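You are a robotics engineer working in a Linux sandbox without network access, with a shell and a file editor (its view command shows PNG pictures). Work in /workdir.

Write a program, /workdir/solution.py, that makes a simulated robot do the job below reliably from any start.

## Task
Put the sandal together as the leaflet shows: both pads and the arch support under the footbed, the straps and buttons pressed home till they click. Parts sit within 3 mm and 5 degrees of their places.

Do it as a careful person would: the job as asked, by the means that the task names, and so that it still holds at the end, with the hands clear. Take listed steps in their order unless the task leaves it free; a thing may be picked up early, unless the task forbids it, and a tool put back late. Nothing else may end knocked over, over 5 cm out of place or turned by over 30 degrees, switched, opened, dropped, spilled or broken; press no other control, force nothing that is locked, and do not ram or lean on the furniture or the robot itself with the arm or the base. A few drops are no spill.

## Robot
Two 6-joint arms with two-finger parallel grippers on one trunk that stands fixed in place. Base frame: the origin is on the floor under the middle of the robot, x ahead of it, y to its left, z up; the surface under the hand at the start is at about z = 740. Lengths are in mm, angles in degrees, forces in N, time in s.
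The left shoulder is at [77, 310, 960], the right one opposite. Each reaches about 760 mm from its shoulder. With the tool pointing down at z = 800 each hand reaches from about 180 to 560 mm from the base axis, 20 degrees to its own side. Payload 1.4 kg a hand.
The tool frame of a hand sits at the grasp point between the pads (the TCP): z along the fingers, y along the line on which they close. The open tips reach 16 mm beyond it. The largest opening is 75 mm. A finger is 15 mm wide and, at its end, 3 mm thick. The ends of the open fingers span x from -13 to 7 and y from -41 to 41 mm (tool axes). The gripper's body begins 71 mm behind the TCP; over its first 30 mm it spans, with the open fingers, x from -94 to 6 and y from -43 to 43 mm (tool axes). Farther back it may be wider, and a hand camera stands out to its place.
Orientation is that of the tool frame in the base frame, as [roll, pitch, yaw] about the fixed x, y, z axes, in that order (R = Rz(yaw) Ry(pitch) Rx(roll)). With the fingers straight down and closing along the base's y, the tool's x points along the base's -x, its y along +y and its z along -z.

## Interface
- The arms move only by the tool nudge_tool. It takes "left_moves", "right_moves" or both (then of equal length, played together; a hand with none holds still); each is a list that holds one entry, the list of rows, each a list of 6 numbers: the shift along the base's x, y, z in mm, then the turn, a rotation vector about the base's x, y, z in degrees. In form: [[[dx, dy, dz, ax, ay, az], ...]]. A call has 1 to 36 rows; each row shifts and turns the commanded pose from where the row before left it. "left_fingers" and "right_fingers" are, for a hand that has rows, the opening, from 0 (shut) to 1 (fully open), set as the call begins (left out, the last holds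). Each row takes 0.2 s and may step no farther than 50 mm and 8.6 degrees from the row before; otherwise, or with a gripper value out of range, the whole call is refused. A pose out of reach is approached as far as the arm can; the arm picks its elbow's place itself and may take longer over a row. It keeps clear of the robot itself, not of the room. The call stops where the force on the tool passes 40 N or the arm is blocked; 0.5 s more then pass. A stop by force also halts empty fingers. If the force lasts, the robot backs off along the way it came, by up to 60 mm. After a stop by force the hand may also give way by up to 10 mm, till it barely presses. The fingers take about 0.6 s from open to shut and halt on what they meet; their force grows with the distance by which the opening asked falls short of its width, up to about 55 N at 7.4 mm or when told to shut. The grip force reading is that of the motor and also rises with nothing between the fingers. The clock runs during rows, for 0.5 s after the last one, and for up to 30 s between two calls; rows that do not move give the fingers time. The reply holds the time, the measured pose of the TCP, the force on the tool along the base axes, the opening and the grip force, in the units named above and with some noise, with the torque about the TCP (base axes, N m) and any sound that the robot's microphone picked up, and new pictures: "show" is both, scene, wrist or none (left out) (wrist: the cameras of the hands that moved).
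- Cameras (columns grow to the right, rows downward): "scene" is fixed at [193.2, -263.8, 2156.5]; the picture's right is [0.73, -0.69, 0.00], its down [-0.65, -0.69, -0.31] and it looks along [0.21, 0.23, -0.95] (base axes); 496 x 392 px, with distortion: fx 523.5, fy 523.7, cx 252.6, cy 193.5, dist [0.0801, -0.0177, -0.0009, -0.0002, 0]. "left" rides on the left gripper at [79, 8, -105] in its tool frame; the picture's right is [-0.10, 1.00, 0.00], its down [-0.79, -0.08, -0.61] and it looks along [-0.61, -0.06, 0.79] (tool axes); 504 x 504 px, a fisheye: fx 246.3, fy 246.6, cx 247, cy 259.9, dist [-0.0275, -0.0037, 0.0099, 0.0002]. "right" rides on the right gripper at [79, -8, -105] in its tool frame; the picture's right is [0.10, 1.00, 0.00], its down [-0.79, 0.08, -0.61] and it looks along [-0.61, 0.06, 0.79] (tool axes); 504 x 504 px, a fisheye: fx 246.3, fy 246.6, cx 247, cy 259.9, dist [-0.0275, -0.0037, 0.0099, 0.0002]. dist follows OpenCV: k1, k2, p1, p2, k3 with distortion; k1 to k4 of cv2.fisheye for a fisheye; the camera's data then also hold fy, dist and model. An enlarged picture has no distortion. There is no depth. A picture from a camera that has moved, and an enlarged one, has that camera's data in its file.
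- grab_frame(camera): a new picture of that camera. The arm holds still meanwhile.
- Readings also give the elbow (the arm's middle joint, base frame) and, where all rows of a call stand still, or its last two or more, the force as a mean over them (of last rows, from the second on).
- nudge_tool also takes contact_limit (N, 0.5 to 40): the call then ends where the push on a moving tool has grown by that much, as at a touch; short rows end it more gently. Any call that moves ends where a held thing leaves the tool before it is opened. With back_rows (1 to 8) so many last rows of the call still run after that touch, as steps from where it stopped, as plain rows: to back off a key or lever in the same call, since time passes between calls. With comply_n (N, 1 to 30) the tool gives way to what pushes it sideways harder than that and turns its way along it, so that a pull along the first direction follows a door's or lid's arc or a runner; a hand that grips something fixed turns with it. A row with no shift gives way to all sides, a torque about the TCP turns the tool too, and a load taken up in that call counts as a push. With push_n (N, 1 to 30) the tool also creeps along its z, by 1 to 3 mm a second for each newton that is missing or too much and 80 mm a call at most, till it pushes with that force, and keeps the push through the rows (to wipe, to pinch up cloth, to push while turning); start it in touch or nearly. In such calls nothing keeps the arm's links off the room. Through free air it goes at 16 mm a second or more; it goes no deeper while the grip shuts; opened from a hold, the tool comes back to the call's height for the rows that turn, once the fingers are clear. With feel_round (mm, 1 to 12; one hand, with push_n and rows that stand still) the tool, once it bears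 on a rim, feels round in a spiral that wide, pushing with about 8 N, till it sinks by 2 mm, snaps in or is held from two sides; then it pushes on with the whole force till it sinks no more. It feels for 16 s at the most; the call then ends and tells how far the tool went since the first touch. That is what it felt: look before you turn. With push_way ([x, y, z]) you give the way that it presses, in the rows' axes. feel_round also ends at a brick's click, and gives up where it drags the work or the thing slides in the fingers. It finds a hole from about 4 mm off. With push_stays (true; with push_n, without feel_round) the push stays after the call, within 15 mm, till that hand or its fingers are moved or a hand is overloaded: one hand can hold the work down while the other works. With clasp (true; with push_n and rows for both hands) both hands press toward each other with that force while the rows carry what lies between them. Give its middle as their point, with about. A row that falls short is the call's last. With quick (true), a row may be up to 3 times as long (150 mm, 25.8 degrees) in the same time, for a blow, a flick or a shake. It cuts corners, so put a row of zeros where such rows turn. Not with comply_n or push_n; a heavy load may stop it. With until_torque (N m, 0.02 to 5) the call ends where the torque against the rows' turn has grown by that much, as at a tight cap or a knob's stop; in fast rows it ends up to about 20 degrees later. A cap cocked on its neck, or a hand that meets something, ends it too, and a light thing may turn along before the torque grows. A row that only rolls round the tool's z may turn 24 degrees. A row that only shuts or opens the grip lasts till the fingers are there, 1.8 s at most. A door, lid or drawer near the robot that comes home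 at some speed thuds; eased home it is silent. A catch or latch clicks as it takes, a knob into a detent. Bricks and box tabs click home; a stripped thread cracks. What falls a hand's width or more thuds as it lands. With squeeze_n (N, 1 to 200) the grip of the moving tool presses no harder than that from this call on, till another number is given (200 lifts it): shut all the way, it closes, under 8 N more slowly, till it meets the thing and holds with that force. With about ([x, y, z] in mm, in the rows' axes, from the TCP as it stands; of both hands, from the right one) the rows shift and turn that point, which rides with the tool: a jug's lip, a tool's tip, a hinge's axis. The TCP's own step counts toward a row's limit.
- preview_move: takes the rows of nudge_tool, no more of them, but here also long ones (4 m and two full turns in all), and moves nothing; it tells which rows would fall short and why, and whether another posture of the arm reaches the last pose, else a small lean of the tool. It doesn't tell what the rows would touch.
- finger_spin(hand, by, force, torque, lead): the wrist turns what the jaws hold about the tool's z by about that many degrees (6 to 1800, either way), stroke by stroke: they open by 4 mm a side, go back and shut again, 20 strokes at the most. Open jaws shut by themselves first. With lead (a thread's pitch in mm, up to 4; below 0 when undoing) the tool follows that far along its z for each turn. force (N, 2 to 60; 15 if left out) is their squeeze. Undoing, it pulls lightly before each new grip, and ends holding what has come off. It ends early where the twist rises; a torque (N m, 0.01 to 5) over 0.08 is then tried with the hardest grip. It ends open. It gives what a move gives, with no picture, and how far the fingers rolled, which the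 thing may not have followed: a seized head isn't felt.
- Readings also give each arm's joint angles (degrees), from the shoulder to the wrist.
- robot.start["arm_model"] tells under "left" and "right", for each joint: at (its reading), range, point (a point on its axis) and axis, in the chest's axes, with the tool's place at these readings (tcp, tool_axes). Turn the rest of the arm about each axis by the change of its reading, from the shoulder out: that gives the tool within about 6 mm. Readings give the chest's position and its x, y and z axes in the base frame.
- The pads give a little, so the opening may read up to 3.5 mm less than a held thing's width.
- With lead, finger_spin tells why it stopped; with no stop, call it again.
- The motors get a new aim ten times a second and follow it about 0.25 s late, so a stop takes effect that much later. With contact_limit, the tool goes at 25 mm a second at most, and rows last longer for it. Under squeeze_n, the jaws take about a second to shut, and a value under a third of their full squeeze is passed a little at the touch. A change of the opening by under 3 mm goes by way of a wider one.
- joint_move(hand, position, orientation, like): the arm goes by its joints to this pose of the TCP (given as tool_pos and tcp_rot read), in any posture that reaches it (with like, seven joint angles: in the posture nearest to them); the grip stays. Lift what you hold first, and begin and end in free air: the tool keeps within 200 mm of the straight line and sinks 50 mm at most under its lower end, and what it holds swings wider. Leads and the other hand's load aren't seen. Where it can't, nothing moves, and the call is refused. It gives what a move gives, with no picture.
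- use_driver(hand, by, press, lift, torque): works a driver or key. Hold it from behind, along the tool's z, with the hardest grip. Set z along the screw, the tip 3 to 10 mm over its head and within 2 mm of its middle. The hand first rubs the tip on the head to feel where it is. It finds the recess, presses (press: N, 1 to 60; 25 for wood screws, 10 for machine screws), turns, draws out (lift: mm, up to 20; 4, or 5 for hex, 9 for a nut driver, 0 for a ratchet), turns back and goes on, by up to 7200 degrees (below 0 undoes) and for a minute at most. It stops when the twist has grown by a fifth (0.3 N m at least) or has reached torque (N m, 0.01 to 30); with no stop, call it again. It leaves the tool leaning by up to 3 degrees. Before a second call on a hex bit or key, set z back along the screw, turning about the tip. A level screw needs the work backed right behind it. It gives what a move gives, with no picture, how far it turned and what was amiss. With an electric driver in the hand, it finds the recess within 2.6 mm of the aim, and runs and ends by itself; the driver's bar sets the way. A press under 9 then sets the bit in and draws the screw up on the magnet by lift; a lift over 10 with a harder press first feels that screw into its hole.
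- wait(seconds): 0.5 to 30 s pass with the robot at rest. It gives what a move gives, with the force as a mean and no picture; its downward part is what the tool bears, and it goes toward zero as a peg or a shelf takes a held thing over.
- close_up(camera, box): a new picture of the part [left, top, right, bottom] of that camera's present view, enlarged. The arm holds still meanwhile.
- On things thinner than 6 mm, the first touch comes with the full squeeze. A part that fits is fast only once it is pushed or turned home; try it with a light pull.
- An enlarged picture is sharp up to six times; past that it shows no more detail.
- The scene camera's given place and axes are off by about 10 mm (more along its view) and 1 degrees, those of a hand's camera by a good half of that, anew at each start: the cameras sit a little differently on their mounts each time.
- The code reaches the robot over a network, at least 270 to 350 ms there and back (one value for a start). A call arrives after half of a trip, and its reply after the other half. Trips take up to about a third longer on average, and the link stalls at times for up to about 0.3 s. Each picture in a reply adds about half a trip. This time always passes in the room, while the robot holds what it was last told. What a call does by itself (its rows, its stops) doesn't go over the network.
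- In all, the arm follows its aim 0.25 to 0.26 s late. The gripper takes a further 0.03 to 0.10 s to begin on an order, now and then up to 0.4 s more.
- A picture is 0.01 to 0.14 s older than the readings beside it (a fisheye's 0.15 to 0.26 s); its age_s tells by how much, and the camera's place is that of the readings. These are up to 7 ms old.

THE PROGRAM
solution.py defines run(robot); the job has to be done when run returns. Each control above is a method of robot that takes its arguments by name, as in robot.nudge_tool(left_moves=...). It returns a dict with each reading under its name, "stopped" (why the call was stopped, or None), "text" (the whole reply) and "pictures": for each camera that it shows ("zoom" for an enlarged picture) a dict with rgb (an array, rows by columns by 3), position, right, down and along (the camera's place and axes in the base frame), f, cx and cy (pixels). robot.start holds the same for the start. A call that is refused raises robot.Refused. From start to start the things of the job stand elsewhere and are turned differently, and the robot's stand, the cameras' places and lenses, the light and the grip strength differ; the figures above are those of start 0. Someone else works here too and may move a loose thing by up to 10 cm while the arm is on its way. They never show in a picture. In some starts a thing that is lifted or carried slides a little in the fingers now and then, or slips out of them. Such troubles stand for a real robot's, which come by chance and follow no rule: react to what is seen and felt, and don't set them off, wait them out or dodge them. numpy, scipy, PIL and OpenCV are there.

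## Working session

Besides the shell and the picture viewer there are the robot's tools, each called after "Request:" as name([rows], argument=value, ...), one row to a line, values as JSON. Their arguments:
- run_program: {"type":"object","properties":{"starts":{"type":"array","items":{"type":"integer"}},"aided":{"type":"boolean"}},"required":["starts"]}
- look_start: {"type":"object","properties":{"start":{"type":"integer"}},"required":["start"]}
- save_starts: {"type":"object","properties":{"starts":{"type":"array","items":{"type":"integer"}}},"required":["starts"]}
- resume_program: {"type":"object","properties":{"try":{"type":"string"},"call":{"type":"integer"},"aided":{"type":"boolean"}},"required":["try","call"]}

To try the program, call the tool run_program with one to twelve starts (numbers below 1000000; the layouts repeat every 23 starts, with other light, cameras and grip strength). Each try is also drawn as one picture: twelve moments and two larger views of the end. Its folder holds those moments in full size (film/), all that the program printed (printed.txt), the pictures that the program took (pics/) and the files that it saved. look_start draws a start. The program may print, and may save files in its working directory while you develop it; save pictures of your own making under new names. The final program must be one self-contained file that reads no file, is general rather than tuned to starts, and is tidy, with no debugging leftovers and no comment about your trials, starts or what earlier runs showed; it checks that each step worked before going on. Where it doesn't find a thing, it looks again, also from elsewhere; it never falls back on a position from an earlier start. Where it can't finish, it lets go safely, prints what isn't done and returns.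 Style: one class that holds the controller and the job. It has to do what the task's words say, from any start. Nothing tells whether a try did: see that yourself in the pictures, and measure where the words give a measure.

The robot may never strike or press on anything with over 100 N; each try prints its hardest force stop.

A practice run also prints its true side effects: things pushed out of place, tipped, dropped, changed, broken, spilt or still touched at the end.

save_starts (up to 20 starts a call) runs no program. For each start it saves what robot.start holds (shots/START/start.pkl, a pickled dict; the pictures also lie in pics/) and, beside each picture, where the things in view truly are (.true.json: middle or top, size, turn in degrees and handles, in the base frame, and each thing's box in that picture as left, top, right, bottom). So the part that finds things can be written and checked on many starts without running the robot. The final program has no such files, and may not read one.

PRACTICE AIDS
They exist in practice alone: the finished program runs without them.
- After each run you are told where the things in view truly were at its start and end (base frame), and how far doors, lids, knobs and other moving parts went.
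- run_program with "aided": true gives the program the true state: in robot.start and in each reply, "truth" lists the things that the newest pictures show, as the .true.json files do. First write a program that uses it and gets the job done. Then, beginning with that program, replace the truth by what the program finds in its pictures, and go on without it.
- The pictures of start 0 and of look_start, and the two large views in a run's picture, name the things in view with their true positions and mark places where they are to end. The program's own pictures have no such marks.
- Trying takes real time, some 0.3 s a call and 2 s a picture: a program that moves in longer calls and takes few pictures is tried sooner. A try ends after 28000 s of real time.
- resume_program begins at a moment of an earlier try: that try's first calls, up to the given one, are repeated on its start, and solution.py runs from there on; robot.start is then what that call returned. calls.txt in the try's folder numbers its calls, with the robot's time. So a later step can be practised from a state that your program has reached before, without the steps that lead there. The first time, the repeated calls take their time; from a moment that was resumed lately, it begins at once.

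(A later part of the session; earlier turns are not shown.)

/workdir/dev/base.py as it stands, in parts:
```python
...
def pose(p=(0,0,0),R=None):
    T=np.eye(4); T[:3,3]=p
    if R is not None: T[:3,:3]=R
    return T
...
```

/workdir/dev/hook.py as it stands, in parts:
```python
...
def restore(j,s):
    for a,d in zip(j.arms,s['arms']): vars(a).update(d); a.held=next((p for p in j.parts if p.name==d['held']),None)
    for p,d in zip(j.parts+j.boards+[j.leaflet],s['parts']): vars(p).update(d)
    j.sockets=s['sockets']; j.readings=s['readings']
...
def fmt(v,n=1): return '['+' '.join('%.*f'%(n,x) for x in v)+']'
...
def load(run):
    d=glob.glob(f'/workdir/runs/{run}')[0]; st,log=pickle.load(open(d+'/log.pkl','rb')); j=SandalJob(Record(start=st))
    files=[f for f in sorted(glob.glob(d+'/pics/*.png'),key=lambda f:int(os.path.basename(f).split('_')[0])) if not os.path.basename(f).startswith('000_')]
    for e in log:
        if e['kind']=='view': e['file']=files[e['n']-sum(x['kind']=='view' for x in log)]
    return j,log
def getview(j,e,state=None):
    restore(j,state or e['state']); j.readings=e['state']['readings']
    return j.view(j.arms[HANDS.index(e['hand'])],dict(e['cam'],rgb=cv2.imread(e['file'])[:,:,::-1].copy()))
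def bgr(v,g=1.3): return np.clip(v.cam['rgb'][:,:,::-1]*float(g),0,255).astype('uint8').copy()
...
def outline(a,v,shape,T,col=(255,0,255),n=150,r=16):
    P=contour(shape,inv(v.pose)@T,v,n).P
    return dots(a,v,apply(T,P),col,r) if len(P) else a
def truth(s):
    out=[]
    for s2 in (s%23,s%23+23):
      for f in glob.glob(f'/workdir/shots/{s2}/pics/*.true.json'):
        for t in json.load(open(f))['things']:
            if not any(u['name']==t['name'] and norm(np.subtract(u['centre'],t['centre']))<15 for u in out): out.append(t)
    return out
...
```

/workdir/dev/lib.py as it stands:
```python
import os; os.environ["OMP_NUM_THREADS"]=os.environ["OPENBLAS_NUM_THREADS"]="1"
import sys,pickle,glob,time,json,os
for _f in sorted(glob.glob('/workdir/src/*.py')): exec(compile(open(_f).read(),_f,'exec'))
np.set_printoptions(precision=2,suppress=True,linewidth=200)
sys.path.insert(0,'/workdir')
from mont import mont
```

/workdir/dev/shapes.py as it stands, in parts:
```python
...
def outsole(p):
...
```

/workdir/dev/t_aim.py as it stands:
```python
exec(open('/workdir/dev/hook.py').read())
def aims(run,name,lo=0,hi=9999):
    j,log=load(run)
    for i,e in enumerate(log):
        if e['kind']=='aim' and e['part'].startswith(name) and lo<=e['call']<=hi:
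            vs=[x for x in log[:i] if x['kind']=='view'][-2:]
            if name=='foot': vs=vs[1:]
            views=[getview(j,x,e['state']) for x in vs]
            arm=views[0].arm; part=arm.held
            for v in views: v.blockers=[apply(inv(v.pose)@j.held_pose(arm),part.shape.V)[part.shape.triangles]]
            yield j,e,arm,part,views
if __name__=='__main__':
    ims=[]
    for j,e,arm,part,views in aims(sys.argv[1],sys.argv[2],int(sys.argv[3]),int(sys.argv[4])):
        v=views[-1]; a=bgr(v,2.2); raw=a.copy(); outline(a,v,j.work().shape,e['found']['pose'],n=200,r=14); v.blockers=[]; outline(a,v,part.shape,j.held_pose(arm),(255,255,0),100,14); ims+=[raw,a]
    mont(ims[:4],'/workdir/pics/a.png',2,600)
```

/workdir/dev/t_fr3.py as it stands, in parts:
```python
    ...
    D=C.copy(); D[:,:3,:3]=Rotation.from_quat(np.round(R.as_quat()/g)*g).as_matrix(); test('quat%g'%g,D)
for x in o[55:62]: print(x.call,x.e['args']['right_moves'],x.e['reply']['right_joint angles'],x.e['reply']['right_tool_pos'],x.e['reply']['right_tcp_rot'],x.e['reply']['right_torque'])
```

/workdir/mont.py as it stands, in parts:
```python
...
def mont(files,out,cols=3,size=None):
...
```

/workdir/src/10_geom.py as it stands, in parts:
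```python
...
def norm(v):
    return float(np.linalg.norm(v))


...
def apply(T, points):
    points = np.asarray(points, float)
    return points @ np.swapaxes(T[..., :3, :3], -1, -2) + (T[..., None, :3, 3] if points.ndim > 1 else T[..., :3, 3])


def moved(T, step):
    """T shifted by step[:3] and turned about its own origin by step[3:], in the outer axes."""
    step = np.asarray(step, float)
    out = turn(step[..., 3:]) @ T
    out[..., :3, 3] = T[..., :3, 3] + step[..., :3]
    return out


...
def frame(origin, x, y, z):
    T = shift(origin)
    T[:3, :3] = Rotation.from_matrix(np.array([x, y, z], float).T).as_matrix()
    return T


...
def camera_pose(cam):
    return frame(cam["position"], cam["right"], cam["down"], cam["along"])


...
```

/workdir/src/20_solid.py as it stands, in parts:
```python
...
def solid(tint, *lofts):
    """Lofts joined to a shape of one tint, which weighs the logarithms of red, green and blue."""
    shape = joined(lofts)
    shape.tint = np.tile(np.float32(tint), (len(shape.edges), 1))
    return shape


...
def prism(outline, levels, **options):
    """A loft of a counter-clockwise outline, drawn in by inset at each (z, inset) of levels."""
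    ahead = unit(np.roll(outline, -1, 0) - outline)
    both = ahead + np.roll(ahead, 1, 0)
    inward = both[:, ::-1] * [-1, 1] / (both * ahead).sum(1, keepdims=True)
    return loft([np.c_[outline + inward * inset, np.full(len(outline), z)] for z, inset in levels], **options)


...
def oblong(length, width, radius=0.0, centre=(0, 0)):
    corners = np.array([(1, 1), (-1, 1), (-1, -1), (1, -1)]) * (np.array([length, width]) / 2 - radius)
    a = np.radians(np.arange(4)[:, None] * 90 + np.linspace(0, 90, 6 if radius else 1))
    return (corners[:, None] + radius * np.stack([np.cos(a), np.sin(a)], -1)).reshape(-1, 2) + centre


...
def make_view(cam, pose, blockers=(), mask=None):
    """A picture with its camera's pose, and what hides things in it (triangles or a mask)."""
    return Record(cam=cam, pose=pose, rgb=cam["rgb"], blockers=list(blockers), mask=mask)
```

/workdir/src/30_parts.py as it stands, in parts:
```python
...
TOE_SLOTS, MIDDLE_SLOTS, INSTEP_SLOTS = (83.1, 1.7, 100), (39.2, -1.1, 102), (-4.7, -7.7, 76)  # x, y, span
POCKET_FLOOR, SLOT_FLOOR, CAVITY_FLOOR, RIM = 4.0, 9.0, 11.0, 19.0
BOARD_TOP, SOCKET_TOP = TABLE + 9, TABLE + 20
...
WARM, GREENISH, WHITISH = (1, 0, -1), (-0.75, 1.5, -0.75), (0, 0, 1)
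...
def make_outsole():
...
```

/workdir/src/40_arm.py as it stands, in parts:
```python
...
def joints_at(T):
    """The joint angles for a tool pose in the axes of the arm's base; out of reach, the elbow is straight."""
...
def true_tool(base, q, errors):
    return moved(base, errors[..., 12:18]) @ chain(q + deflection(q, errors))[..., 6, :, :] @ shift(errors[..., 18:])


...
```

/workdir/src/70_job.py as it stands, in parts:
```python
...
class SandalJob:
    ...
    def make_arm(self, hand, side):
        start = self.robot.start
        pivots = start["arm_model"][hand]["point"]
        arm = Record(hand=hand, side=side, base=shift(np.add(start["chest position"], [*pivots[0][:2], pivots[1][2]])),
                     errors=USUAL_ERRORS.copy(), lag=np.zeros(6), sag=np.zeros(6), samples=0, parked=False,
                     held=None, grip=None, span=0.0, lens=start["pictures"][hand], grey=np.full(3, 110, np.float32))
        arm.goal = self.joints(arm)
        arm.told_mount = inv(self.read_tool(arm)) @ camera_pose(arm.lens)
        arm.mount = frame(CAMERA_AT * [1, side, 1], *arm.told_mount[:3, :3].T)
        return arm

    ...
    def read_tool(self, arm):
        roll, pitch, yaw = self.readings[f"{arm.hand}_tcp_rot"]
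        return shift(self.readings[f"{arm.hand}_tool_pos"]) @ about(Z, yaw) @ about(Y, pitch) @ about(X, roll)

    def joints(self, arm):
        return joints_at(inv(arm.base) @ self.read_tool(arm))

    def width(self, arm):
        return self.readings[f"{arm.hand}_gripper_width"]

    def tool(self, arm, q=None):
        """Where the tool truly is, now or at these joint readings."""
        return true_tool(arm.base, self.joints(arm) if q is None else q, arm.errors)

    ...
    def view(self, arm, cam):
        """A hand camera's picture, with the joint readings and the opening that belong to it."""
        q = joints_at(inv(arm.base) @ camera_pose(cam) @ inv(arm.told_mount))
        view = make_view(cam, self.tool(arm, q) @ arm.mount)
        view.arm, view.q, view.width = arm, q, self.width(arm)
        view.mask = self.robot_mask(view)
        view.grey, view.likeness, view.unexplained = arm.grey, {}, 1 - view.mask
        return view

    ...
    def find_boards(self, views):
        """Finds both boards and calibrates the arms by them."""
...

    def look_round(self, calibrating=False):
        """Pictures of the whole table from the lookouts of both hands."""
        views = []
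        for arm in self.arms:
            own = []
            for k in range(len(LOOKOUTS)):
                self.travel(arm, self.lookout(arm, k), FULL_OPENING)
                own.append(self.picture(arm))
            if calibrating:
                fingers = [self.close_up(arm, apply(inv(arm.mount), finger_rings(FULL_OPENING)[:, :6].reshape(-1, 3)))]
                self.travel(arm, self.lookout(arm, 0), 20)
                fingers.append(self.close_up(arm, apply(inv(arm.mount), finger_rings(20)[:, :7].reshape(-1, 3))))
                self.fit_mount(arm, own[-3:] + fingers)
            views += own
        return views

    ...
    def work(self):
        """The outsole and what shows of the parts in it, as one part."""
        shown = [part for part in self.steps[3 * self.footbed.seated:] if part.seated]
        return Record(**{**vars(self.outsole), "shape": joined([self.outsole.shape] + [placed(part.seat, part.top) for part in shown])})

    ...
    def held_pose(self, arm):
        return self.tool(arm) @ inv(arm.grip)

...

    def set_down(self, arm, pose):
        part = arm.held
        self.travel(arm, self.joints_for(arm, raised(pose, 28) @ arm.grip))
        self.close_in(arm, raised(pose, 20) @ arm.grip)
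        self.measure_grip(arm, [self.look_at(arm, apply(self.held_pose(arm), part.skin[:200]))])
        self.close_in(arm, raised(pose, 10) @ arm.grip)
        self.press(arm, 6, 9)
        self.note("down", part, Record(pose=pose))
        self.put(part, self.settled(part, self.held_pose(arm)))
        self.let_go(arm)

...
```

View /workdir/pics/a.png

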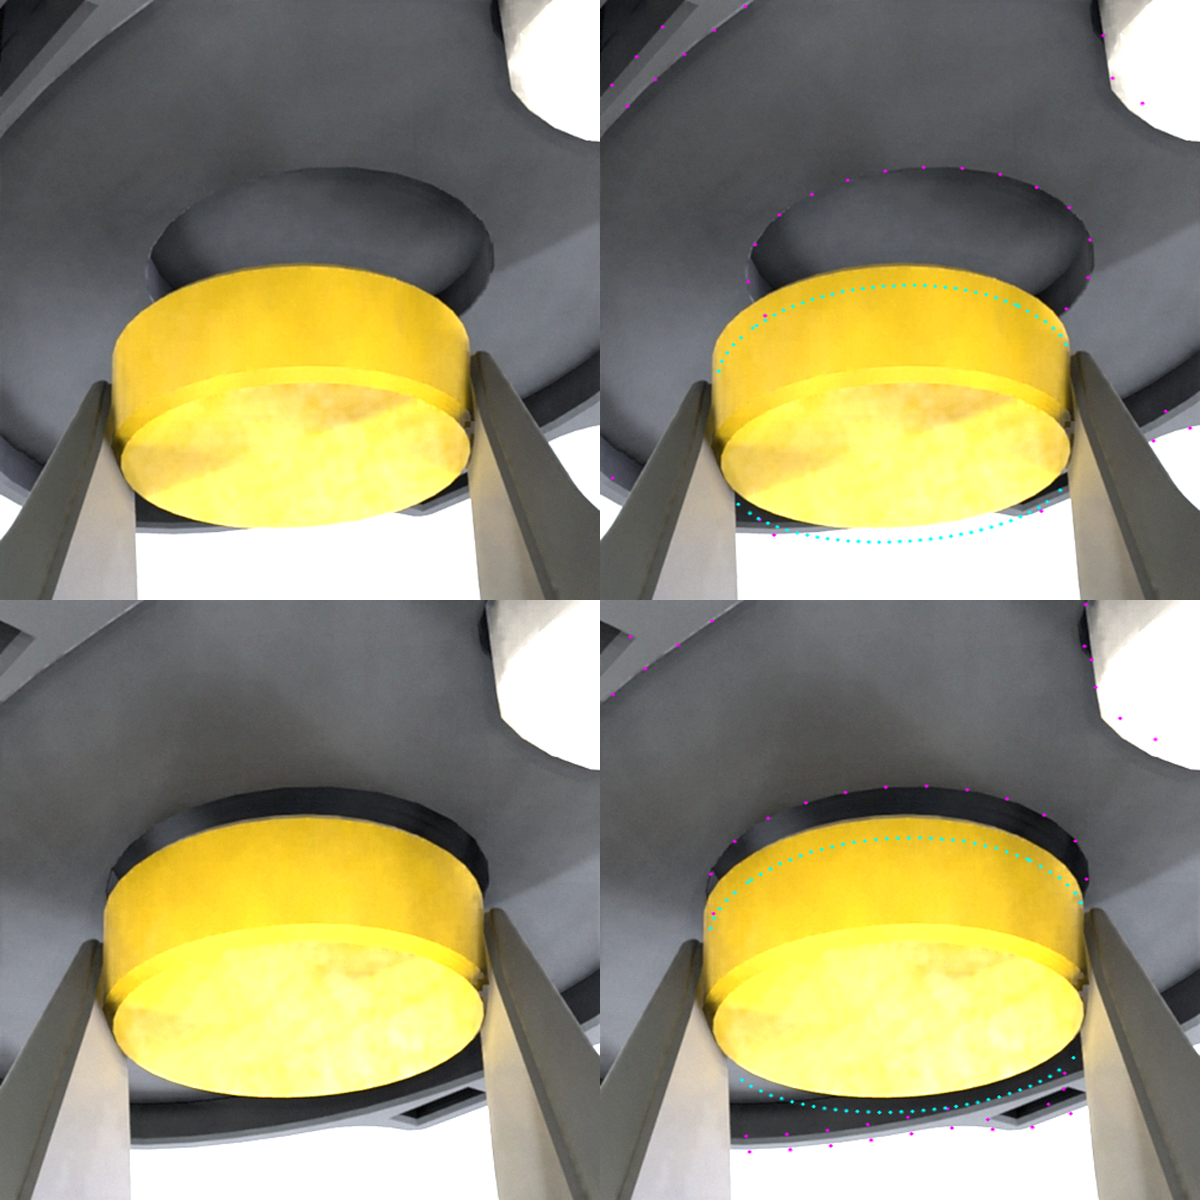

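```bash
cd /workdir; cat > dev/t_x.py <<'E'
exec(open('/workdir/dev/t_aim.py').read().split("if __name__")[0])
for j,e,arm,part,views in aims('020_start164','ball',100,160):
    print(e['call'],[fmt(gap(v.pose@inv(arm.mount),j.tool(arm)),2) for v in views])
j,log=load('020_start164')
for e in log:
    if e['kind']=='call' and 116<e['call']<132: r=e['reply']; print(e['call'],e['name'],e['by'][-4:-1],r.get('time'),r.get('left_tool_pos'),r.get('left_tcp_rot'),r.get('left_force'))
E
python dev/t_x.py
```

```text
122 ['[1.27 2.16 -0.82 -0.04 -0.28 0.06]', '[1.37 2.16 -0.82 -0.05 -0.28 0.06]']
125 ['[0.81 1.73 -1.14 -0.10 -0.19 0.23]', '[0.95 1.67 -1.22 -0.14 -0.21 0.25]']
133 ['[1.22 2.60 -1.14 0.14 -0.14 0.10]', '[1.22 2.59 -1.14 0.13 -0.14 0.10]']
143 ['[0.83 2.09 -1.23 -0.02 -0.15 0.06]', '[0.83 1.98 -1.23 -0.03 -0.16 0.06]']
153 ['[1.04 2.16 -1.15 0.04 -0.18 0.04]', '[1.04 2.15 -1.23 0.03 -0.18 0.04]']
117 nudge_tool ['glide', 'drive', 'nudge'] 260.3 [607.3, 105.2, 797.5] [-178.4, 32.1, 151.4] [0.9, 0.1, -4.4]
118 close_up ['pick', 'look_at', 'close_up'] None None None None
119 nudge_tool ['follow_route', 'drive', 'nudge'] 266.0 [409.7, -33.9, 795.7] [-179.7, 32.1, 52.4] [-1.7, 1.1, 2.4]
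120 nudge_tool ['close_in', 'drive', 'nudge'] 267.4 [409.1, -35.0, 787.8] [179.7, 31.7, 51.3] [-0.5, 1.3, 2.5]
121 grab_frame ['seat', 'aim', 'picture'] None None None None
122 close_up ['seat', 'aim', 'close_up'] None None None None
123 nudge_tool ['close_in', 'drive', 'nudge'] 269.9 [411.4, -37.5, 779.0] [179.5, 32.4, 51.0] [-1.0, 1.7, 2.1]
124 grab_frame ['seat', 'aim', 'picture'] None None None None
125 close_up ['seat', 'aim', 'close_up'] None None None None
126 nudge_tool ['close_in', 'drive', 'nudge'] 272.4 [410.4, -38.2, 778.1] [179.9, 32.3, 51.5] [0.7, 1.2, 2.1]
127 nudge_tool ['close_in', 'drive', 'nudge'] 273.8 [410.8, -38.5, 776.1] [-179.8, 32.2, 51.6] [-5.8, 5.4, 2.1]
128 nudge_tool ['seat', 'press', 'nudge'] 276.0 [410.7, -40.2, 771.3] [-179.9, 33.0, 51.9] [2.9, 1.0, 11.6]
129 nudge_tool ['seat', 'press', 'nudge'] 277.6 [410.7, -40.3, 772.7] [180.0, 33.0, 51.8] [-0.3, 2.2, 4.8]
130 nudge_tool ['glide', 'drive', 'nudge'] 279.0 [409.5, -39.8, 784.2] [-179.8, 33.0, 51.8] [1.3, -0.5, -3.5]
131 nudge_tool ['close_in', 'drive', 'nudge'] 280.4 [410.5, -38.5, 777.8] [-179.9, 31.6, 51.3] [-6.9, 5.0, 3.2]
```

```bash
cd /workdir; cat > dev/t_x.py <<'E'
exec(open('/workdir/dev/hook.py').read())
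for run in ('020_start164','020_start168'):
  j,log=load(run)
  for hand in HANDS:
    out={}
    for e in log:
      if e['kind']=='view' and e['hand']==hand:
        restore(j,e['state']); arm=j.arms[HANDS.index(hand)]
        T=camera_pose(e['cam'])@inv(arm.told_mount); g=gap(inv(j.read_tool(arm))@T,np.eye(4))
        k=[b for b in e['by'] if b in('look_round','inspect','pick','aim','seat','set_down')][-1]
        out.setdefault(k,[]).append(g)
    for k,v in out.items(): print(run,hand,k,len(v),fmt(np.mean(v,0),2),fmt(np.std(v,0),2))
print([e['reply'] for e in log if e['kind']=='call' and e['name']=='close_up'][-1].keys(), [e['reply'] for e in log if e['kind']=='call' and e['name']=='grab_frame'][-1]['text'])
E
python dev/t_x.py
```

```text
020_start164 left look_round 34 [0.19 -0.20 0.30 -0.02 0.04 -0.05] [0.86 0.77 0.35 0.06 0.06 0.07]
020_start164 left inspect 13 [1.46 -0.52 0.09 -0.06 0.10 -0.06] [1.41 0.82 0.21 0.13 0.07 0.04]
020_start164 left pick 7 [0.06 -0.12 0.08 -0.06 0.09 -0.08] [0.76 0.84 0.28 0.18 0.11 0.03]
020_start164 left aim 30 [2.56 -0.65 0.16 -0.16 0.14 -0.06] [0.26 0.40 0.38 0.10 0.09 0.07]
020_start164 left set_down 3 [0.80 0.00 0.24 -0.09 0.12 -0.07] [1.25 0.24 0.58 0.11 0.09 0.08]
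020_start164 right look_round 34 [0.10 0.12 -0.10 -0.01 -0.03 0.07] [0.23 0.39 0.28 0.08 0.07 0.06]
020_start164 right inspect 9 [0.59 0.03 -0.25 0.08 0.02 0.02] [0.57 0.41 0.14 0.10 0.03 0.03]
020_start164 right pick 4 [0.12 0.86 -0.80 -0.11 0.04 0.04] [0.80 0.51 1.45 0.08 0.07 0.05]
020_start164 right aim 8 [-0.59 0.16 -0.04 -0.05 -0.25 0.06] [0.36 0.24 0.14 0.08 0.09 0.03]
020_start164 right seat 2 [0.45 -0.22 -0.18 0.03 0.05 0.06] [0.14 0.12 0.11 0.01 0.00 0.02]
020_start168 left look_round 10 [-0.07 -0.32 0.15 0.04 -0.01 0.01] [1.01 0.53 0.38 0.05 0.10 0.04]
020_start168 left inspect 10 [0.12 -1.14 0.10 0.02 -0.06 -0.03] [1.38 1.10 0.17 0.07 0.06 0.08]
020_start168 left pick 8 [1.01 -0.84 -0.16 0.07 0.05 -0.04] [0.65 1.33 0.44 0.18 0.12 0.09]
020_start168 left aim 9 [0.32 -0.46 0.43 -0.03 -0.01 -0.02] [1.33 0.28 0.68 0.07 0.09 0.03]
020_start168 left seat 3 [0.09 0.09 -0.53 -0.08 -0.05 -0.01] [1.04 0.31 0.46 0.10 0.01 0.06]
020_start168 left set_down 1 [0.96 -1.88 -0.04 -0.07 -0.10 -0.02] [0.00 0.00 0.00 0.00 0.00 0.00]
020_start168 right look_round 10 [-0.13 -0.01 0.12 0.03 -0.07 -0.02] [0.15 0.35 0.26 0.07 0.05 0.04]
020_start168 right inspect 8 [0.29 -0.04 0.12 0.09 -0.09 -0.01] [0.36 0.47 0.20 0.05 0.08 0.06]
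020_start168 right pick 6 [0.51 -0.10 0.04 0.07 -0.07 -0.00] [0.45 0.60 0.23 0.19 0.13 0.07]
020_start168 right set_down 1 [-0.96 0.86 0.51 -0.10 -0.26 0.03] [0.00 0.00 0.00 0.00 0.00 0.00]
020_start168 right aim 8 [-0.12 -0.30 0.40 0.04 -0.15 0.02] [0.40 1.02 0.39 0.21 0.06 0.07]
020_start168 right seat 1 [0.62 -0.73 -0.15 0.10 0.20 -0.00] [0.00 0.00 0.00 0.00 0.00 0.00]
dict_keys(['stopped', 'text', '1.62 times; it has an f, cx and cy of its own', 'truth']) taken
```

```bash
cd /workdir; cat > dev/t_x.py <<'E'
exec(open('/workdir/dev/hook.py').read())
for run in ('020_start164','020_start168','020_start163','020_start166'):
  j,log=load(run)
  for hand in HANDS:
    A=[];B=[];Q=[]
    for e in log:
      if e['kind']=='view' and e['hand']==hand:
        restore(j,e['state']); arm=j.arms[HANDS.index(hand)]
        A.append(camera_pose(e['cam'])@inv(arm.told_mount)); B.append(j.read_tool(arm)); Q.append(np.array(j.readings[hand+'_joint angles'])[[0,1,3,4,5,6]])
    A,B,Q=map(np.array,(A,B,Q))
    f=lambda x:(gap(A,moved(np.eye(4),x[:6])@B@moved(np.eye(4),x[6:]))*[1,1,1,4,4,4]).ravel()
    r=least_squares(f,np.zeros(12))
    print(run,hand,len(A),'raw',fmt(gap(A,B).std(0),2),'res',fmt((r.fun.reshape(-1,6)/[1,1,1,4,4,4]).std(0),2),fmt(r.x[:6],2),fmt(r.x[6:],2))
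    qa,qb=joints_at(inv(arm.base)@A),joints_at(inv(arm.base)@B)
    Q[:,4]-=90
    print('     q: cam-tool',fmt((qa-qb).std(0),2),'cam-j',fmt(np.minimum((qa-Q).std(0),(qa+Q).std(0)),2),'tool-j',fmt(np.minimum((qb-Q).std(0),(qb+Q).std(0)),2))
E
python dev/t_x.py
```

```text
020_start164 left 87 raw [0.74 1.06 0.47 0.10 0.13 0.07] res [0.36 0.30 0.32 0.08 0.09 0.06] [2.16 1.01 -0.33 0.01 -0.06 0.02] [1.00 -0.83 0.30 -0.06 0.09 -0.04]
     q: cam-tool [0.11 0.22 0.42 0.29 0.10 0.13] cam-j [0.12 0.22 0.43 0.29 0.10 0.14] tool-j [0.04 0.05 0.08 0.07 0.04 0.05]
020_start164 right 57 raw [0.41 0.45 0.50 0.08 0.09 0.04] res [0.35 0.27 0.51 0.07 0.09 0.04] [1.77 -0.08 -0.31 0.03 -0.08 0.05] [0.44 0.34 -0.09 0.01 0.01 0.09]
     q: cam-tool [0.05 0.10 0.21 0.21 0.07 0.08] cam-j [0.06 0.09 0.19 0.16 0.06 0.09] tool-j [0.03 0.05 0.07 0.07 0.04 0.05]
020_start168 left 41 raw [1.16 0.75 0.55 0.08 0.12 0.07] res [0.45 0.30 0.46 0.07 0.11 0.07] [-1.06 2.28 0.09 0.04 0.06 0.00] [-0.05 -1.55 -0.01 0.03 -0.05 -0.02]
     q: cam-tool [0.10 0.26 0.47 0.28 0.07 0.12] cam-j [0.10 0.25 0.50 0.29 0.08 0.11] tool-j [0.04 0.06 0.09 0.05 0.04 0.06]
020_start168 right 34 raw [0.52 0.41 0.31 0.10 0.16 0.07] res [0.49 0.35 0.32 0.09 0.13 0.07] [0.38 1.00 0.05 0.04 0.02 -0.02] [0.32 -0.05 -0.12 0.07 -0.09 -0.03]
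     q: cam-tool [0.07 0.13 0.24 0.28 0.08 0.11] cam-j [0.09 0.13 0.21 0.25 0.08 0.10] tool-j [0.04 0.05 0.08 0.08 0.04 0.06]
020_start163 left 64 raw [1.00 0.76 0.41 0.07 0.12 0.07] res [0.47 0.28 0.32 0.07 0.11 0.07] [-0.43 0.94 0.11 -0.00 -0.00 0.00] [-0.67 -1.07 0.06 0.02 -0.05 0.01]
     q: cam-tool [0.11 0.28 0.53 0.27 0.09 0.12] cam-j [0.10 0.28 0.55 0.28 0.09 0.11] tool-j [0.04 0.05 0.08 0.06 0.04 0.06]
020_start163 right 70 raw [0.46 0.26 0.31 0.08 0.10 0.06] res [0.37 0.22 0.31 0.05 0.09 0.06] [0.73 -0.05 -0.47 0.00 -0.02 0.03] [0.18 -0.23 -0.37 -0.06 0.05 0.06]
     q: cam-tool [0.05 0.16 0.29 0.23 0.08 0.08] cam-j [0.06 0.15 0.29 0.23 0.07 0.09] tool-j [0.04 0.06 0.10 0.07 0.04 0.05]
020_start166 left 71 raw [0.73 0.62 0.42 0.10 0.10 0.05] res [0.39 0.40 0.37 0.09 0.09 0.05] [-0.05 -1.43 0.07 -0.00 0.03 0.04] [-0.16 0.99 0.22 0.06 0.01 0.06]
     q: cam-tool [0.08 0.24 0.41 0.26 0.08 0.10] cam-j [0.09 0.24 0.42 0.27 0.09 0.11] tool-j [0.04 0.06 0.08 0.06 0.04 0.05]
020_start166 right 60 raw [0.34 0.45 0.29 0.07 0.08 0.06] res [0.29 0.36 0.29 0.06 0.08 0.05] [-0.20 -0.11 -0.04 0.00 -0.01 0.02] [-0.36 -0.07 0.08 -0.03 -0.02 0.05]
     q: cam-tool [0.05 0.12 0.21 0.16 0.06 0.06] cam-j [0.06 0.10 0.17 0.13 0.07 0.06] tool-j [0.04 0.06 0.08 0.07 0.04 0.06]
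```

```bash
cd /workdir; python - <<'E'
p='src/70_job.py'; s=open(p).read()
def sub(a,b,n=1):
    global s
    assert s.count(a)>=1,a
    s=s.replace(a,b)
sub('''        arm.told_mount = inv(self.read_tool(arm)) @ camera_pose(arm.lens)
        arm.mount = frame(CAMERA_AT * [1, side, 1], *arm.told_mount[:3, :3].T)
''','''        arm.mount = frame(CAMERA_AT * [1, side, 1], *(inv(self.read_tool(arm)) @ camera_pose(arm.lens))[:3, :3].T)
''')
sub('''        q = joints_at(inv(arm.base) @ camera_pose(cam) @ inv(arm.told_mount))
        view = make_view(cam, self.tool(arm, q) @ arm.mount)
        view.arm, view.q, view.width = arm, q, self.width(arm)''','''        view = make_view(cam, self.tool(arm) @ arm.mount)
        view.arm, view.q, view.width = arm, self.joints(arm), self.width(arm)''')
open(p,'w').write(s)
E
cat > dev/t_x.py <<'E'
exec(open('/workdir/dev/t_aim.py').read().split("if __name__")[0])
# per-feature offsets of the outsole in close views
from scipy.linalg import block_diag
lofts=lambda:[('outer',prism(SOLE_EDGE, [(0, 0), (RIM - 1.8, 0), (RIM, 1.8)], caps=(False, False), sign=-1)),('cav',prism(CAVITY_EDGE, [(RIM, -1.8), (RIM - 1.8, 0), (CAVITY_FLOOR, 0)], recess=True, crease=1))]
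data=[]
for run in ('020_start162','020_start163','020_start164','020_start165','020_start166','020_start168'):
  for name in ('heel','arch','ball'):
    for k,(j,e,arm,part,views) in enumerate(aims(run,name)):
        if k>1: break
        if j.steps[0].seated and name=='heel': continue
        data.append((name,views,e['found']['pose']))
print(len(data))
for cf in (10,11,12,13):
    CAVITY_FLOOR=cf; POCKET_FLOOR=cf-6; sh=make_outsole().shape; o=[]
    for name,views,T in data:
        f=fit(sh,T,views,(4,3,2,1.5,1,.7,.7),(6,6,3,1,1,3),400); o.append((f.share,f.hits,f.pose[2,3]-740))
    print(cf,np.mean(o,0))
E
python dev/t_x.py
```

```text
34
10 [  0.69 230.24   5.25]
11 [  0.73 243.23   4.97]
12 [  0.68 226.94   4.61]
13 [  0.64 213.78   4.47]
```

```bash
cd /workdir; sed -i 's/^POCKET_FLOOR, SLOT_FLOOR, CAVITY_FLOOR, RIM = 4.0,/POCKET_FLOOR, SLOT_FLOOR, CAVITY_FLOOR, RIM = 5.5,/' src/30_parts.py; cat > dev/t_x.py <<'E'
exec(open('/workdir/dev/t_aim.py').read().split("if __name__")[0])
size=float(sys.argv[1])
for run in ('020_start162','020_start163','020_start164','020_start165','020_start166','020_start168'):
    j,log=load(run); es=[e for e in log if e['kind']=='view']; sur=[e for e in log if e['kind']=='survey'][0]
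    st=copy.deepcopy(sur['state'])
    for a in st['arms']: a['errors']=USUAL_ERRORS.copy()
    views=[getview(j,e,st) for e in es[:20] if 'dist' in e['cam'] and e['cam'].get('model')=='fisheye']
    j.boards[0].shape=solid(GREENISH, prism(oblong(size, size), [(-0.05, 0), (0, 0)]))
    j.find_boards(views); errs=[a.errors for a in j.arms]
    res=np.array([gap(true_tool(s.arm.base,s.q,s.arm.errors)@s.seen,j.anchors[s.anchor]) for s in j.sightings])
    tr=truth(int(run.split('start')[1])); B=[np.array(t['centre'][:2]) for t in tr if 'board' in t['name']]
    out={}
    for i,e in enumerate(log):
        if e['kind'] in('aim','pregrasp','locate') and e['found']['share']>.6 and e['part'][:4] in('heel','ball','foot','outs'):
            vs=[x for x in log[:i] if x['kind']=='view'][-1 if e['kind']=='pregrasp' or e['part']=='footbed' else -2:]
            st=copy.deepcopy(e['state'])
            for a,x in zip(st['arms'],errs): a['errors']=x
            views=[getview(j,x,st) for x in vs]; arm=views[0].arm; part=next(p for p in j.parts if p.name==e['part']); sh=part.shape; z0=part.pose[2,3]
            if e['kind']=='aim':
                for v in views: v.blockers=[apply(inv(v.pose)@j.held_pose(arm),part.shape.V)[part.shape.triangles]]
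            if e['kind']=='aim' or part is j.outsole: sh=j.work().shape; z0=740
            else: z0=740 if z0<746 else 749
            f=fit(sh,e['found']['pose'],views,(6,4,3,2,1.5,1,.7),(8,20),200,2 if e['kind']=='locate' else .01)
            if f.share>.6: out.setdefault(e['kind']+arm.hand[0],[]).append(f.pose[2,3]-z0)
    print(run[-3:],'res',fmt(np.median(np.abs(res),0),2),'dist %.1f'%(norm((j.anchors[0]-j.anchors[1])[:2,3])-norm(B[0]-B[1])),{k:round(float(np.median(v)),1) for k,v in sorted(out.items())})
E
python dev/t_x.py 280 > o1.txt & python dev/t_x.py 277 > o2.txt; wait; cat o1.txt o2.txt
```

```text
162 res [0.82 0.43 0.56 0.13 0.11 0.07] dist 0.0 {'aimr': 5.6, 'locater': 4.2, 'pregraspr': 3.1}
163 res [0.66 0.52 0.65 0.11 0.09 0.11] dist 1.1 {'aiml': 4.3, 'aimr': 5.4, 'locatel': 2.4, 'locater': 4.5, 'pregraspl': 2.0, 'pregraspr': 4.3}
164 res [0.91 0.24 0.78 0.09 0.14 0.10] dist -0.1 {'aiml': 4.2, 'aimr': 2.3, 'locatel': 3.4, 'locater': 3.4, 'pregraspl': 2.8, 'pregraspr': 0.6}
165 res [0.43 0.45 0.58 0.09 0.08 0.06] dist -0.9 {'aimr': 2.7, 'locater': 3.0, 'pregraspr': 4.3}
166 res [0.86 0.53 0.71 0.12 0.11 0.11] dist 3.6 {'aiml': 6.2, 'aimr': 3.4, 'locatel': 5.9, 'locater': 4.2, 'pregraspl': 5.4, 'pregraspr': 3.4}
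168 res [0.60 0.42 0.57 0.14 0.08 0.15] dist -0.4 {'aiml': 7.6, 'locatel': 3.2, 'locater': 4.1, 'pregraspl': 3.1, 'pregraspr': 4.3}
162 res [0.76 0.36 0.79 0.11 0.09 0.08] dist -5.5 {'aimr': 1.8, 'locater': 1.1, 'pregraspr': 1.3}
163 res [0.64 0.57 0.69 0.14 0.12 0.10] dist -4.5 {'aiml': 1.6, 'aimr': 2.5, 'locatel': -0.4, 'locater': 1.7, 'pregraspl': 0.2, 'pregraspr': 1.6}
164 res [0.70 0.38 0.69 0.14 0.16 0.12] dist -6.5 {'aiml': -0.4, 'aimr': -1.5, 'locatel': -0.0, 'locater': -0.7, 'pregraspl': 0.2, 'pregraspr': -2.5}
165 res [0.38 0.34 0.56 0.11 0.10 0.07] dist -6.8 {'aimr': 0.2, 'locater': -0.1, 'pregraspr': 0.8}
166 res [0.82 0.46 0.78 0.07 0.16 0.10] dist -2.6 {'aiml': 2.6, 'aimr': 0.6, 'locatel': 1.6, 'locater': 1.1, 'pregraspl': 2.5, 'pregraspr': -1.1}
168 res [0.50 0.58 0.68 0.13 0.10 0.17] dist -6.3 {'aiml': 3.4, 'locatel': -0.3, 'locater': 0.4, 'pregraspl': 0.3, 'pregraspr': 0.5}
```

```bash
cd /workdir; cat > dev/t_x.py <<'E'
exec(open('/workdir/dev/t_aim.py').read().split("if __name__")[0])
j,log=load('020_start165'); es=[e for e in log if e['kind']=='view']; sur=[e for e in log if e['kind']=='survey'][0]
ims=[]
for e in es[2],es[13]:
    v=getview(j,e,sur['state']); a=bgr(v)
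    for b in j.boards: outline(a,v,b.shape,b.pose,n=60,r=10)
    ims.append(a)
for i,e in enumerate(log):
    if e['kind'] in('pregrasp','grip') and e['part']=='outsole' and len(ims)<9:
        x=[x for x in log[:i] if x['kind']=='view'][-1]; v=getview(j,x,e['state']); a=bgr(v,2)
        outline(a,v,j.outsole.shape,e['found']['pose'] if e['kind']=='pregrasp' else j.held_pose(v.arm)@(inv(e['found']['pose']) if 0 else np.eye(4)),n=150,r=12); ims.append(a); print(e['call'],e['kind'])
mont(ims[:6],'/workdir/pics/a.png',3,504)
E
python dev/t_x.py; grep outs runs/020_start165/printed.txt | head -30
```

```text
47 pregrasp
53 grip
96 pregrasp
102 grip
145 pregrasp
151 grip
154 grip
#40 outs find  score=0.31 share=0.77 at=[ 466. -170.  742.]
#40 outs survey 
#40 outs work [354 -108 740] cost=15.91 stay=33.19
#44 outs locate d[2.0 1.4 1.6 -0.2 -0.7 0.2] tilt 0 share=0.98
#44 outs plan  hand=1 k=3 cost=15.91
#47 outs pregrasp d[-1.1 0.9 2.7 0.2 0.8 -0.0] tilt 0 share=0.97
#51 outs closed w 67.4 off=[-2.9  2.3  4.4  0.9  1.1 -0.4]
#53 outs grip [-2.3 -0.4 -0.5 0.6 -1.6 1.7] share=0.91
#53 outs place  place=0 goals=60 cost=15.91
Setback: the outsole has slipped out of the right hand.
#89 outs find  score=0.35 share=0.76 at=[ 450. -157.  742.]
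#89 outs work [354 -108 740] cost=15.91 stay=33.24
#93 outs locate d[1.7 1.0 1.3 -0.3 -0.8 0.3] tilt 1 share=0.98
#93 outs plan  hand=1 k=3 cost=15.91
#96 outs pregrasp d[-1.0 1.0 2.6 -0.0 0.8 -0.2] tilt 0 share=0.94
#100 outs closed w 67.8 off=[-3.2  2.8  4.5  1.1  1.1 -0.3]
#102 outs grip [-2.8 -0.4 -0.9 0.5 -1.3 2.2] share=0.89
#102 outs place  place=0 goals=60 cost=15.91
Setback: the outsole has slipped out of the right hand.
#138 outs find  score=0.30 share=0.77 at=[ 407. -131.  743.]
#138 outs work [354 -108 740] cost=15.91 stay=41.84
#142 outs locate d[2.1 0.6 0.2 -0.2 -0.8 0.3] tilt 0 share=0.98
#142 outs plan  hand=1 k=3 cost=15.91
#145 outs pregrasp d[0.5 -1.7 3.0 -0.5 0.6 -0.2] tilt 1 share=0.90
#149 outs closed w 65.5 off=[ 1.8  1.2  8.5  0.9  0.1 -0.2]
#151 outs grip [-1.2 -0.2 1.5 0.5 -0.1 1.9] share=0.96
#151 outs place  place=0 goals=60 cost=15.91
#154 outs grip [-0.3 -0.0 0.1 0.1 0.3 0.2] share=0.89
#156 outs down [0.2 -0.3 1.9 -0.7 -0.5 -0.2] F[-4 -2 7]
#157 outs eased [0.1 -0.2 0.4 0.0 0.0 0.0] F[-0 3 2]
```

View /workdir/pics/a.png

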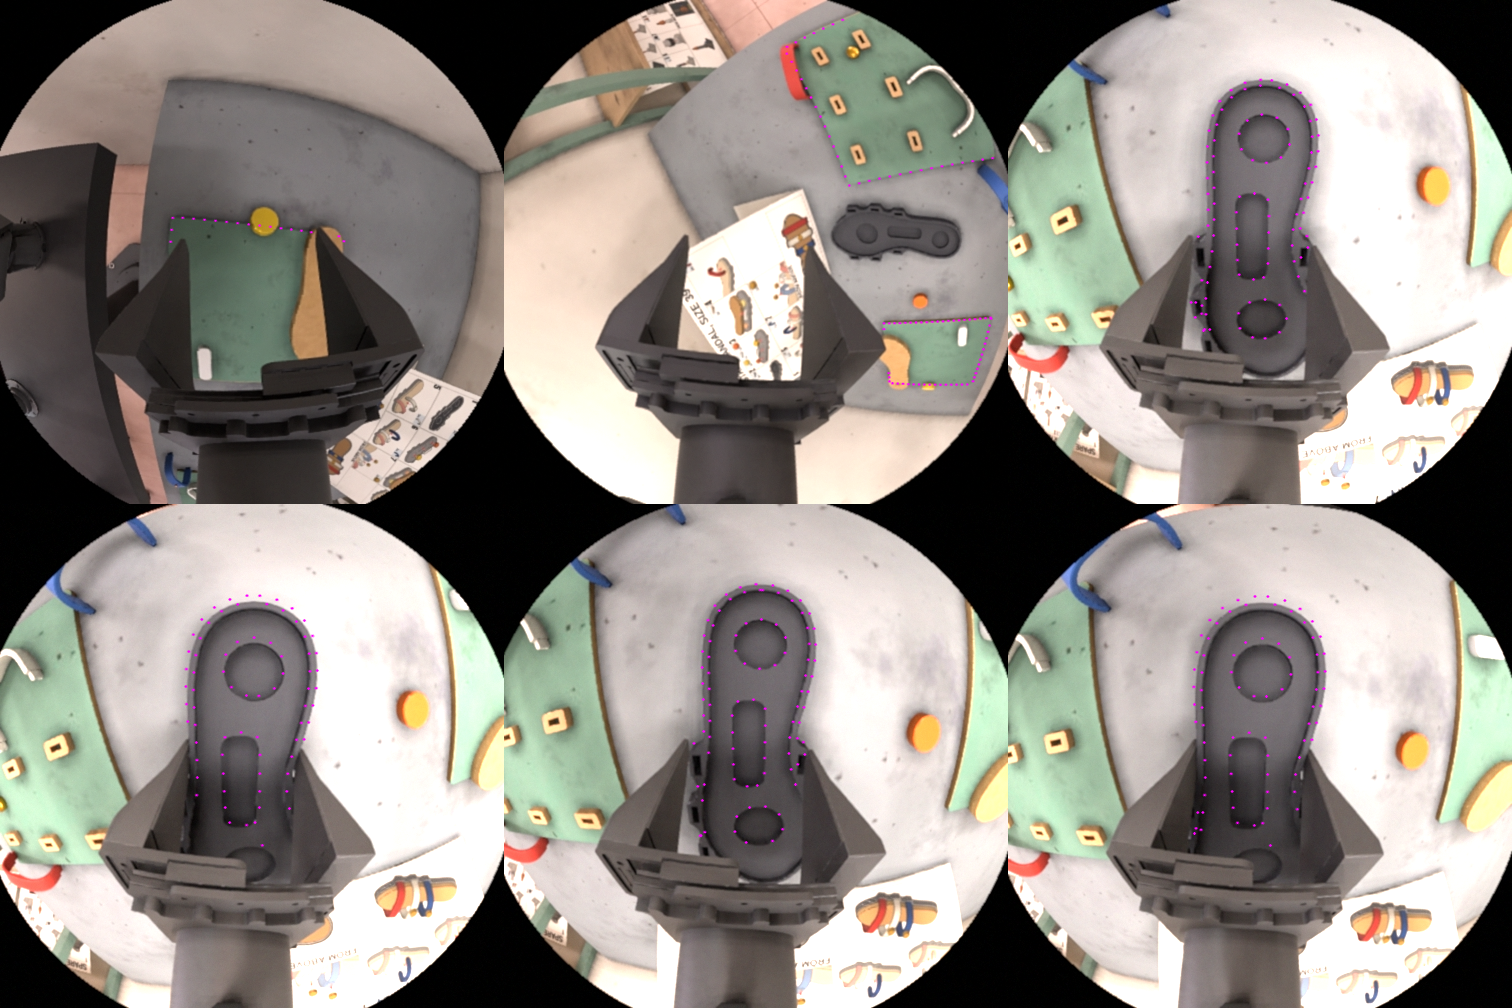

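```bash
cd /workdir; for s in 162 163 164 166; do echo "== $s"; grep -B3 -E "not where|no hand reaches the arch" runs/020_start$s/printed.txt | cut -c1-100; done; for s in 165 166; do grep -E "(midd|arch|bins|heel) find" runs/020_start$s/printed.txt; done
```

```text
== 162
#150 heel locate d[0.1 -1.1 0.4 -5.6 7.4 0.1] tilt 1 share=1.00
#150 heel plan  hand=1 k=3 cost=0.57
#153 heel pregrasp d[1.4 1.9 -0.2 0.1 -2.2 0.3] tilt 2 share=0.34
Setback: the heel pad is not where it was seen.
--
#328 outs eased [0.0 0.1 8.6 0.1 -0.1 0.1] F[2 -2 3]
#334 outs locate d[1.4 -1.2 3.8 0.0 0.1 -0.3] tilt 0 share=0.86
#338 ball locate d[0.0 0.0 0.0 -4.9 -17.7 -1.2] tilt 0 share=0.00
Setback: the ball pad is not where it was seen.
== 163
#69 heel locate d[-0.0 0.4 2.5 1.1 0.2 62.2] tilt 0 share=1.00
#69 heel plan  hand=1 k=5 cost=0.00
#72 heel pregrasp d[0.0 -0.0 0.0 0.0 0.0 0.0] tilt 0 share=0.00
Setback: the heel pad is not where it was seen.
== 164
#414 ball locate d[1.9 1.3 2.0 -0.7 -3.3 -1.7] tilt 0 share=1.00
#414 ball plan  hand=0 k=5 cost=0.00
#417 ball pregrasp d[-0.0 0.0 0.0 0.0 0.0 0.0] tilt 0 share=0.00
Setback: the ball pad is not where it was seen.
== 166
#103 heel eased [2.2 -2.6 6.9 -1.8 0.2 135.0] F[2 8 5]
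#106 heel check  off=1.98 step=[-0.1 -0.7  1.7  0.4  0.4 -0.2] share=1.00 work=0.65
#110 arch locate d[-11.5 3.7 14.9 0.7 -1.4 4.2] tilt 3 share=0.33
Setback: the arch support is not where it was seen.
--
#149 outs locate d[1.8 -0.5 3.4 0.6 -0.3 0.1] tilt 0 share=0.91
#153 arch locate d[-10.2 2.1 12.1 -11.1 -3.3 6.4] tilt 12 share=0.50
#153 arch plan  hand=0 k=0 cost=inf
Setback: no hand reaches the arch support.
--
#347 outs eased [0.3 -0.2 5.9 -0.1 -0.1 -0.0] F[-2 3 2]
#354 outs locate d[1.6 -1.3 4.9 -0.0 0.2 -0.2] tilt 0 share=0.87
#358 ball locate d[0.0 0.0 0.0 -7.3 -16.4 0.1] tilt 0 share=0.00
Setback: the ball pad is not where it was seen.
#40 midd find  score=0.25 share=0.83 at=[ 340. -371.  762.]
#40 arch find  score=0.47 share=0.57 at=[328. 106. 753.]
#40 heel find  score=0.40 share=0.98 at=[433.  -7. 742.]
#40 bins find  score=0.37 share=0.64 at=[ 284. -552.  747.]
#89 midd find  score=0.27 share=0.81 at=[ 340. -371.  762.]
#89 arch find  score=0.48 share=0.55 at=[328. 106. 752.]
#89 heel find  score=0.39 share=0.98 at=[434.  -7. 741.]
#89 bins find  score=0.36 share=0.59 at=[ 284. -552.  747.]
#138 midd find  score=0.26 share=0.79 at=[ 341. -372.  762.]
#138 arch find  score=0.48 share=0.58 at=[328. 106. 752.]
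#138 heel find  score=0.39 share=0.95 at=[434.  -7. 742.]
#138 bins find  score=0.36 share=0.52 at=[ 285. -553.  747.]
#299 midd find  score=0.29 share=0.22 at=[ 319. -150.  757.]
#299 arch find  score=0.31 share=0.29 at=[ 656. -628.  741.]
#299 bins find  score=0.33 share=0.54 at=[ 284. -552.  746.]
#40 midd find  score=0.26 share=0.19 at=[346. 175. 754.]
#40 arch find  score=0.28 share=0.43 at=[ 693. -617.  737.]
#40 heel find  score=0.40 share=0.92 at=[643. -95. 739.]
#40 bins find  score=0.09 share=0.32 at=[ 387. -565.  744.]
#145 midd find  score=0.26 share=0.18 at=[347. 175. 757.]
#145 arch find  score=0.29 share=0.44 at=[ 692. -617.  738.]
#145 bins find  score=0.09 share=0.38 at=[ 388. -567.  742.]
#188 midd find  score=0.29 share=0.16 at=[ 278. -438.  743.]
#188 arch find  score=0.54 share=0.76 at=[360. 241. 751.]
#188 bins find  score=0.10 share=0.37 at=[ 388. -566.  743.]
#327 midd find  score=0.26 share=0.29 at=[ 687. -669.  755.]
#327 bins find  score=0.12 share=0.34 at=[325. -51. 755.]
```

```bash
cd /workdir; cat > dev/t_x.py <<'E'
exec(open('/workdir/dev/t_aim.py').read().split("if __name__")[0])
ims=[]
for run,calls in (('020_start162',(153,)),('020_start163',(72,)),('020_start164',(417,)),('020_start166',(3,5,7,21,23,25))):
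    j,log=load(run)
    for e in log:
        if e['kind']=='view' and any(0<=e['call']-c<=(1 if c<40 else 0) for c in calls):
            v=getview(j,e); ims.append(bgr(v,1.2))
mont(ims,'/workdir/pics/a.png',3,450)
E
python dev/t_x.py; grep -E "heel find|ball find" runs/020_start16[234]/printed.txt
```

```text
runs/020_start162/printed.txt:#40 ball find  score=0.38 share=0.81 at=[316.   8. 752.]
runs/020_start162/printed.txt:#40 heel find  score=0.34 share=0.86 at=[ 267. -112.  743.]
runs/020_start162/printed.txt:#142 ball find  score=0.38 share=0.82 at=[316.   8. 753.]
runs/020_start162/printed.txt:#142 heel find  score=0.37 share=0.85 at=[ 264. -116.  743.]
runs/020_start162/printed.txt:#188 ball find  score=0.38 share=0.83 at=[316.   8. 753.]
runs/020_start162/printed.txt:#188 heel find  score=0.36 share=0.85 at=[ 263. -116.  743.]
runs/020_start162/printed.txt:#309 ball find  score=0.40 share=0.95 at=[ 525. -246.  751.]
runs/020_start163/printed.txt:#40 ball find  score=0.42 share=0.80 at=[ 414. -173.  742.]
runs/020_start163/printed.txt:#40 heel find  score=0.41 share=0.82 at=[330.  97. 742.]
runs/020_start163/printed.txt:#107 ball find  score=0.43 share=0.83 at=[ 413. -173.  744.]
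runs/020_start163/printed.txt:#107 heel find  score=0.38 share=0.82 at=[351. 172. 741.]
runs/020_start164/printed.txt:#40 ball find  score=0.43 share=0.85 at=[609. 112. 742.]
runs/020_start164/printed.txt:#40 heel find  score=0.42 share=0.83 at=[270. 121. 742.]
runs/020_start164/printed.txt:#200 ball find  score=0.40 share=0.88 at=[327. 108. 751.]
runs/020_start164/printed.txt:#303 ball find  score=0.39 share=0.85 at=[329. 108. 751.]
runs/020_start164/printed.txt:#405 ball find  score=0.39 share=0.85 at=[329. 107. 752.]
```

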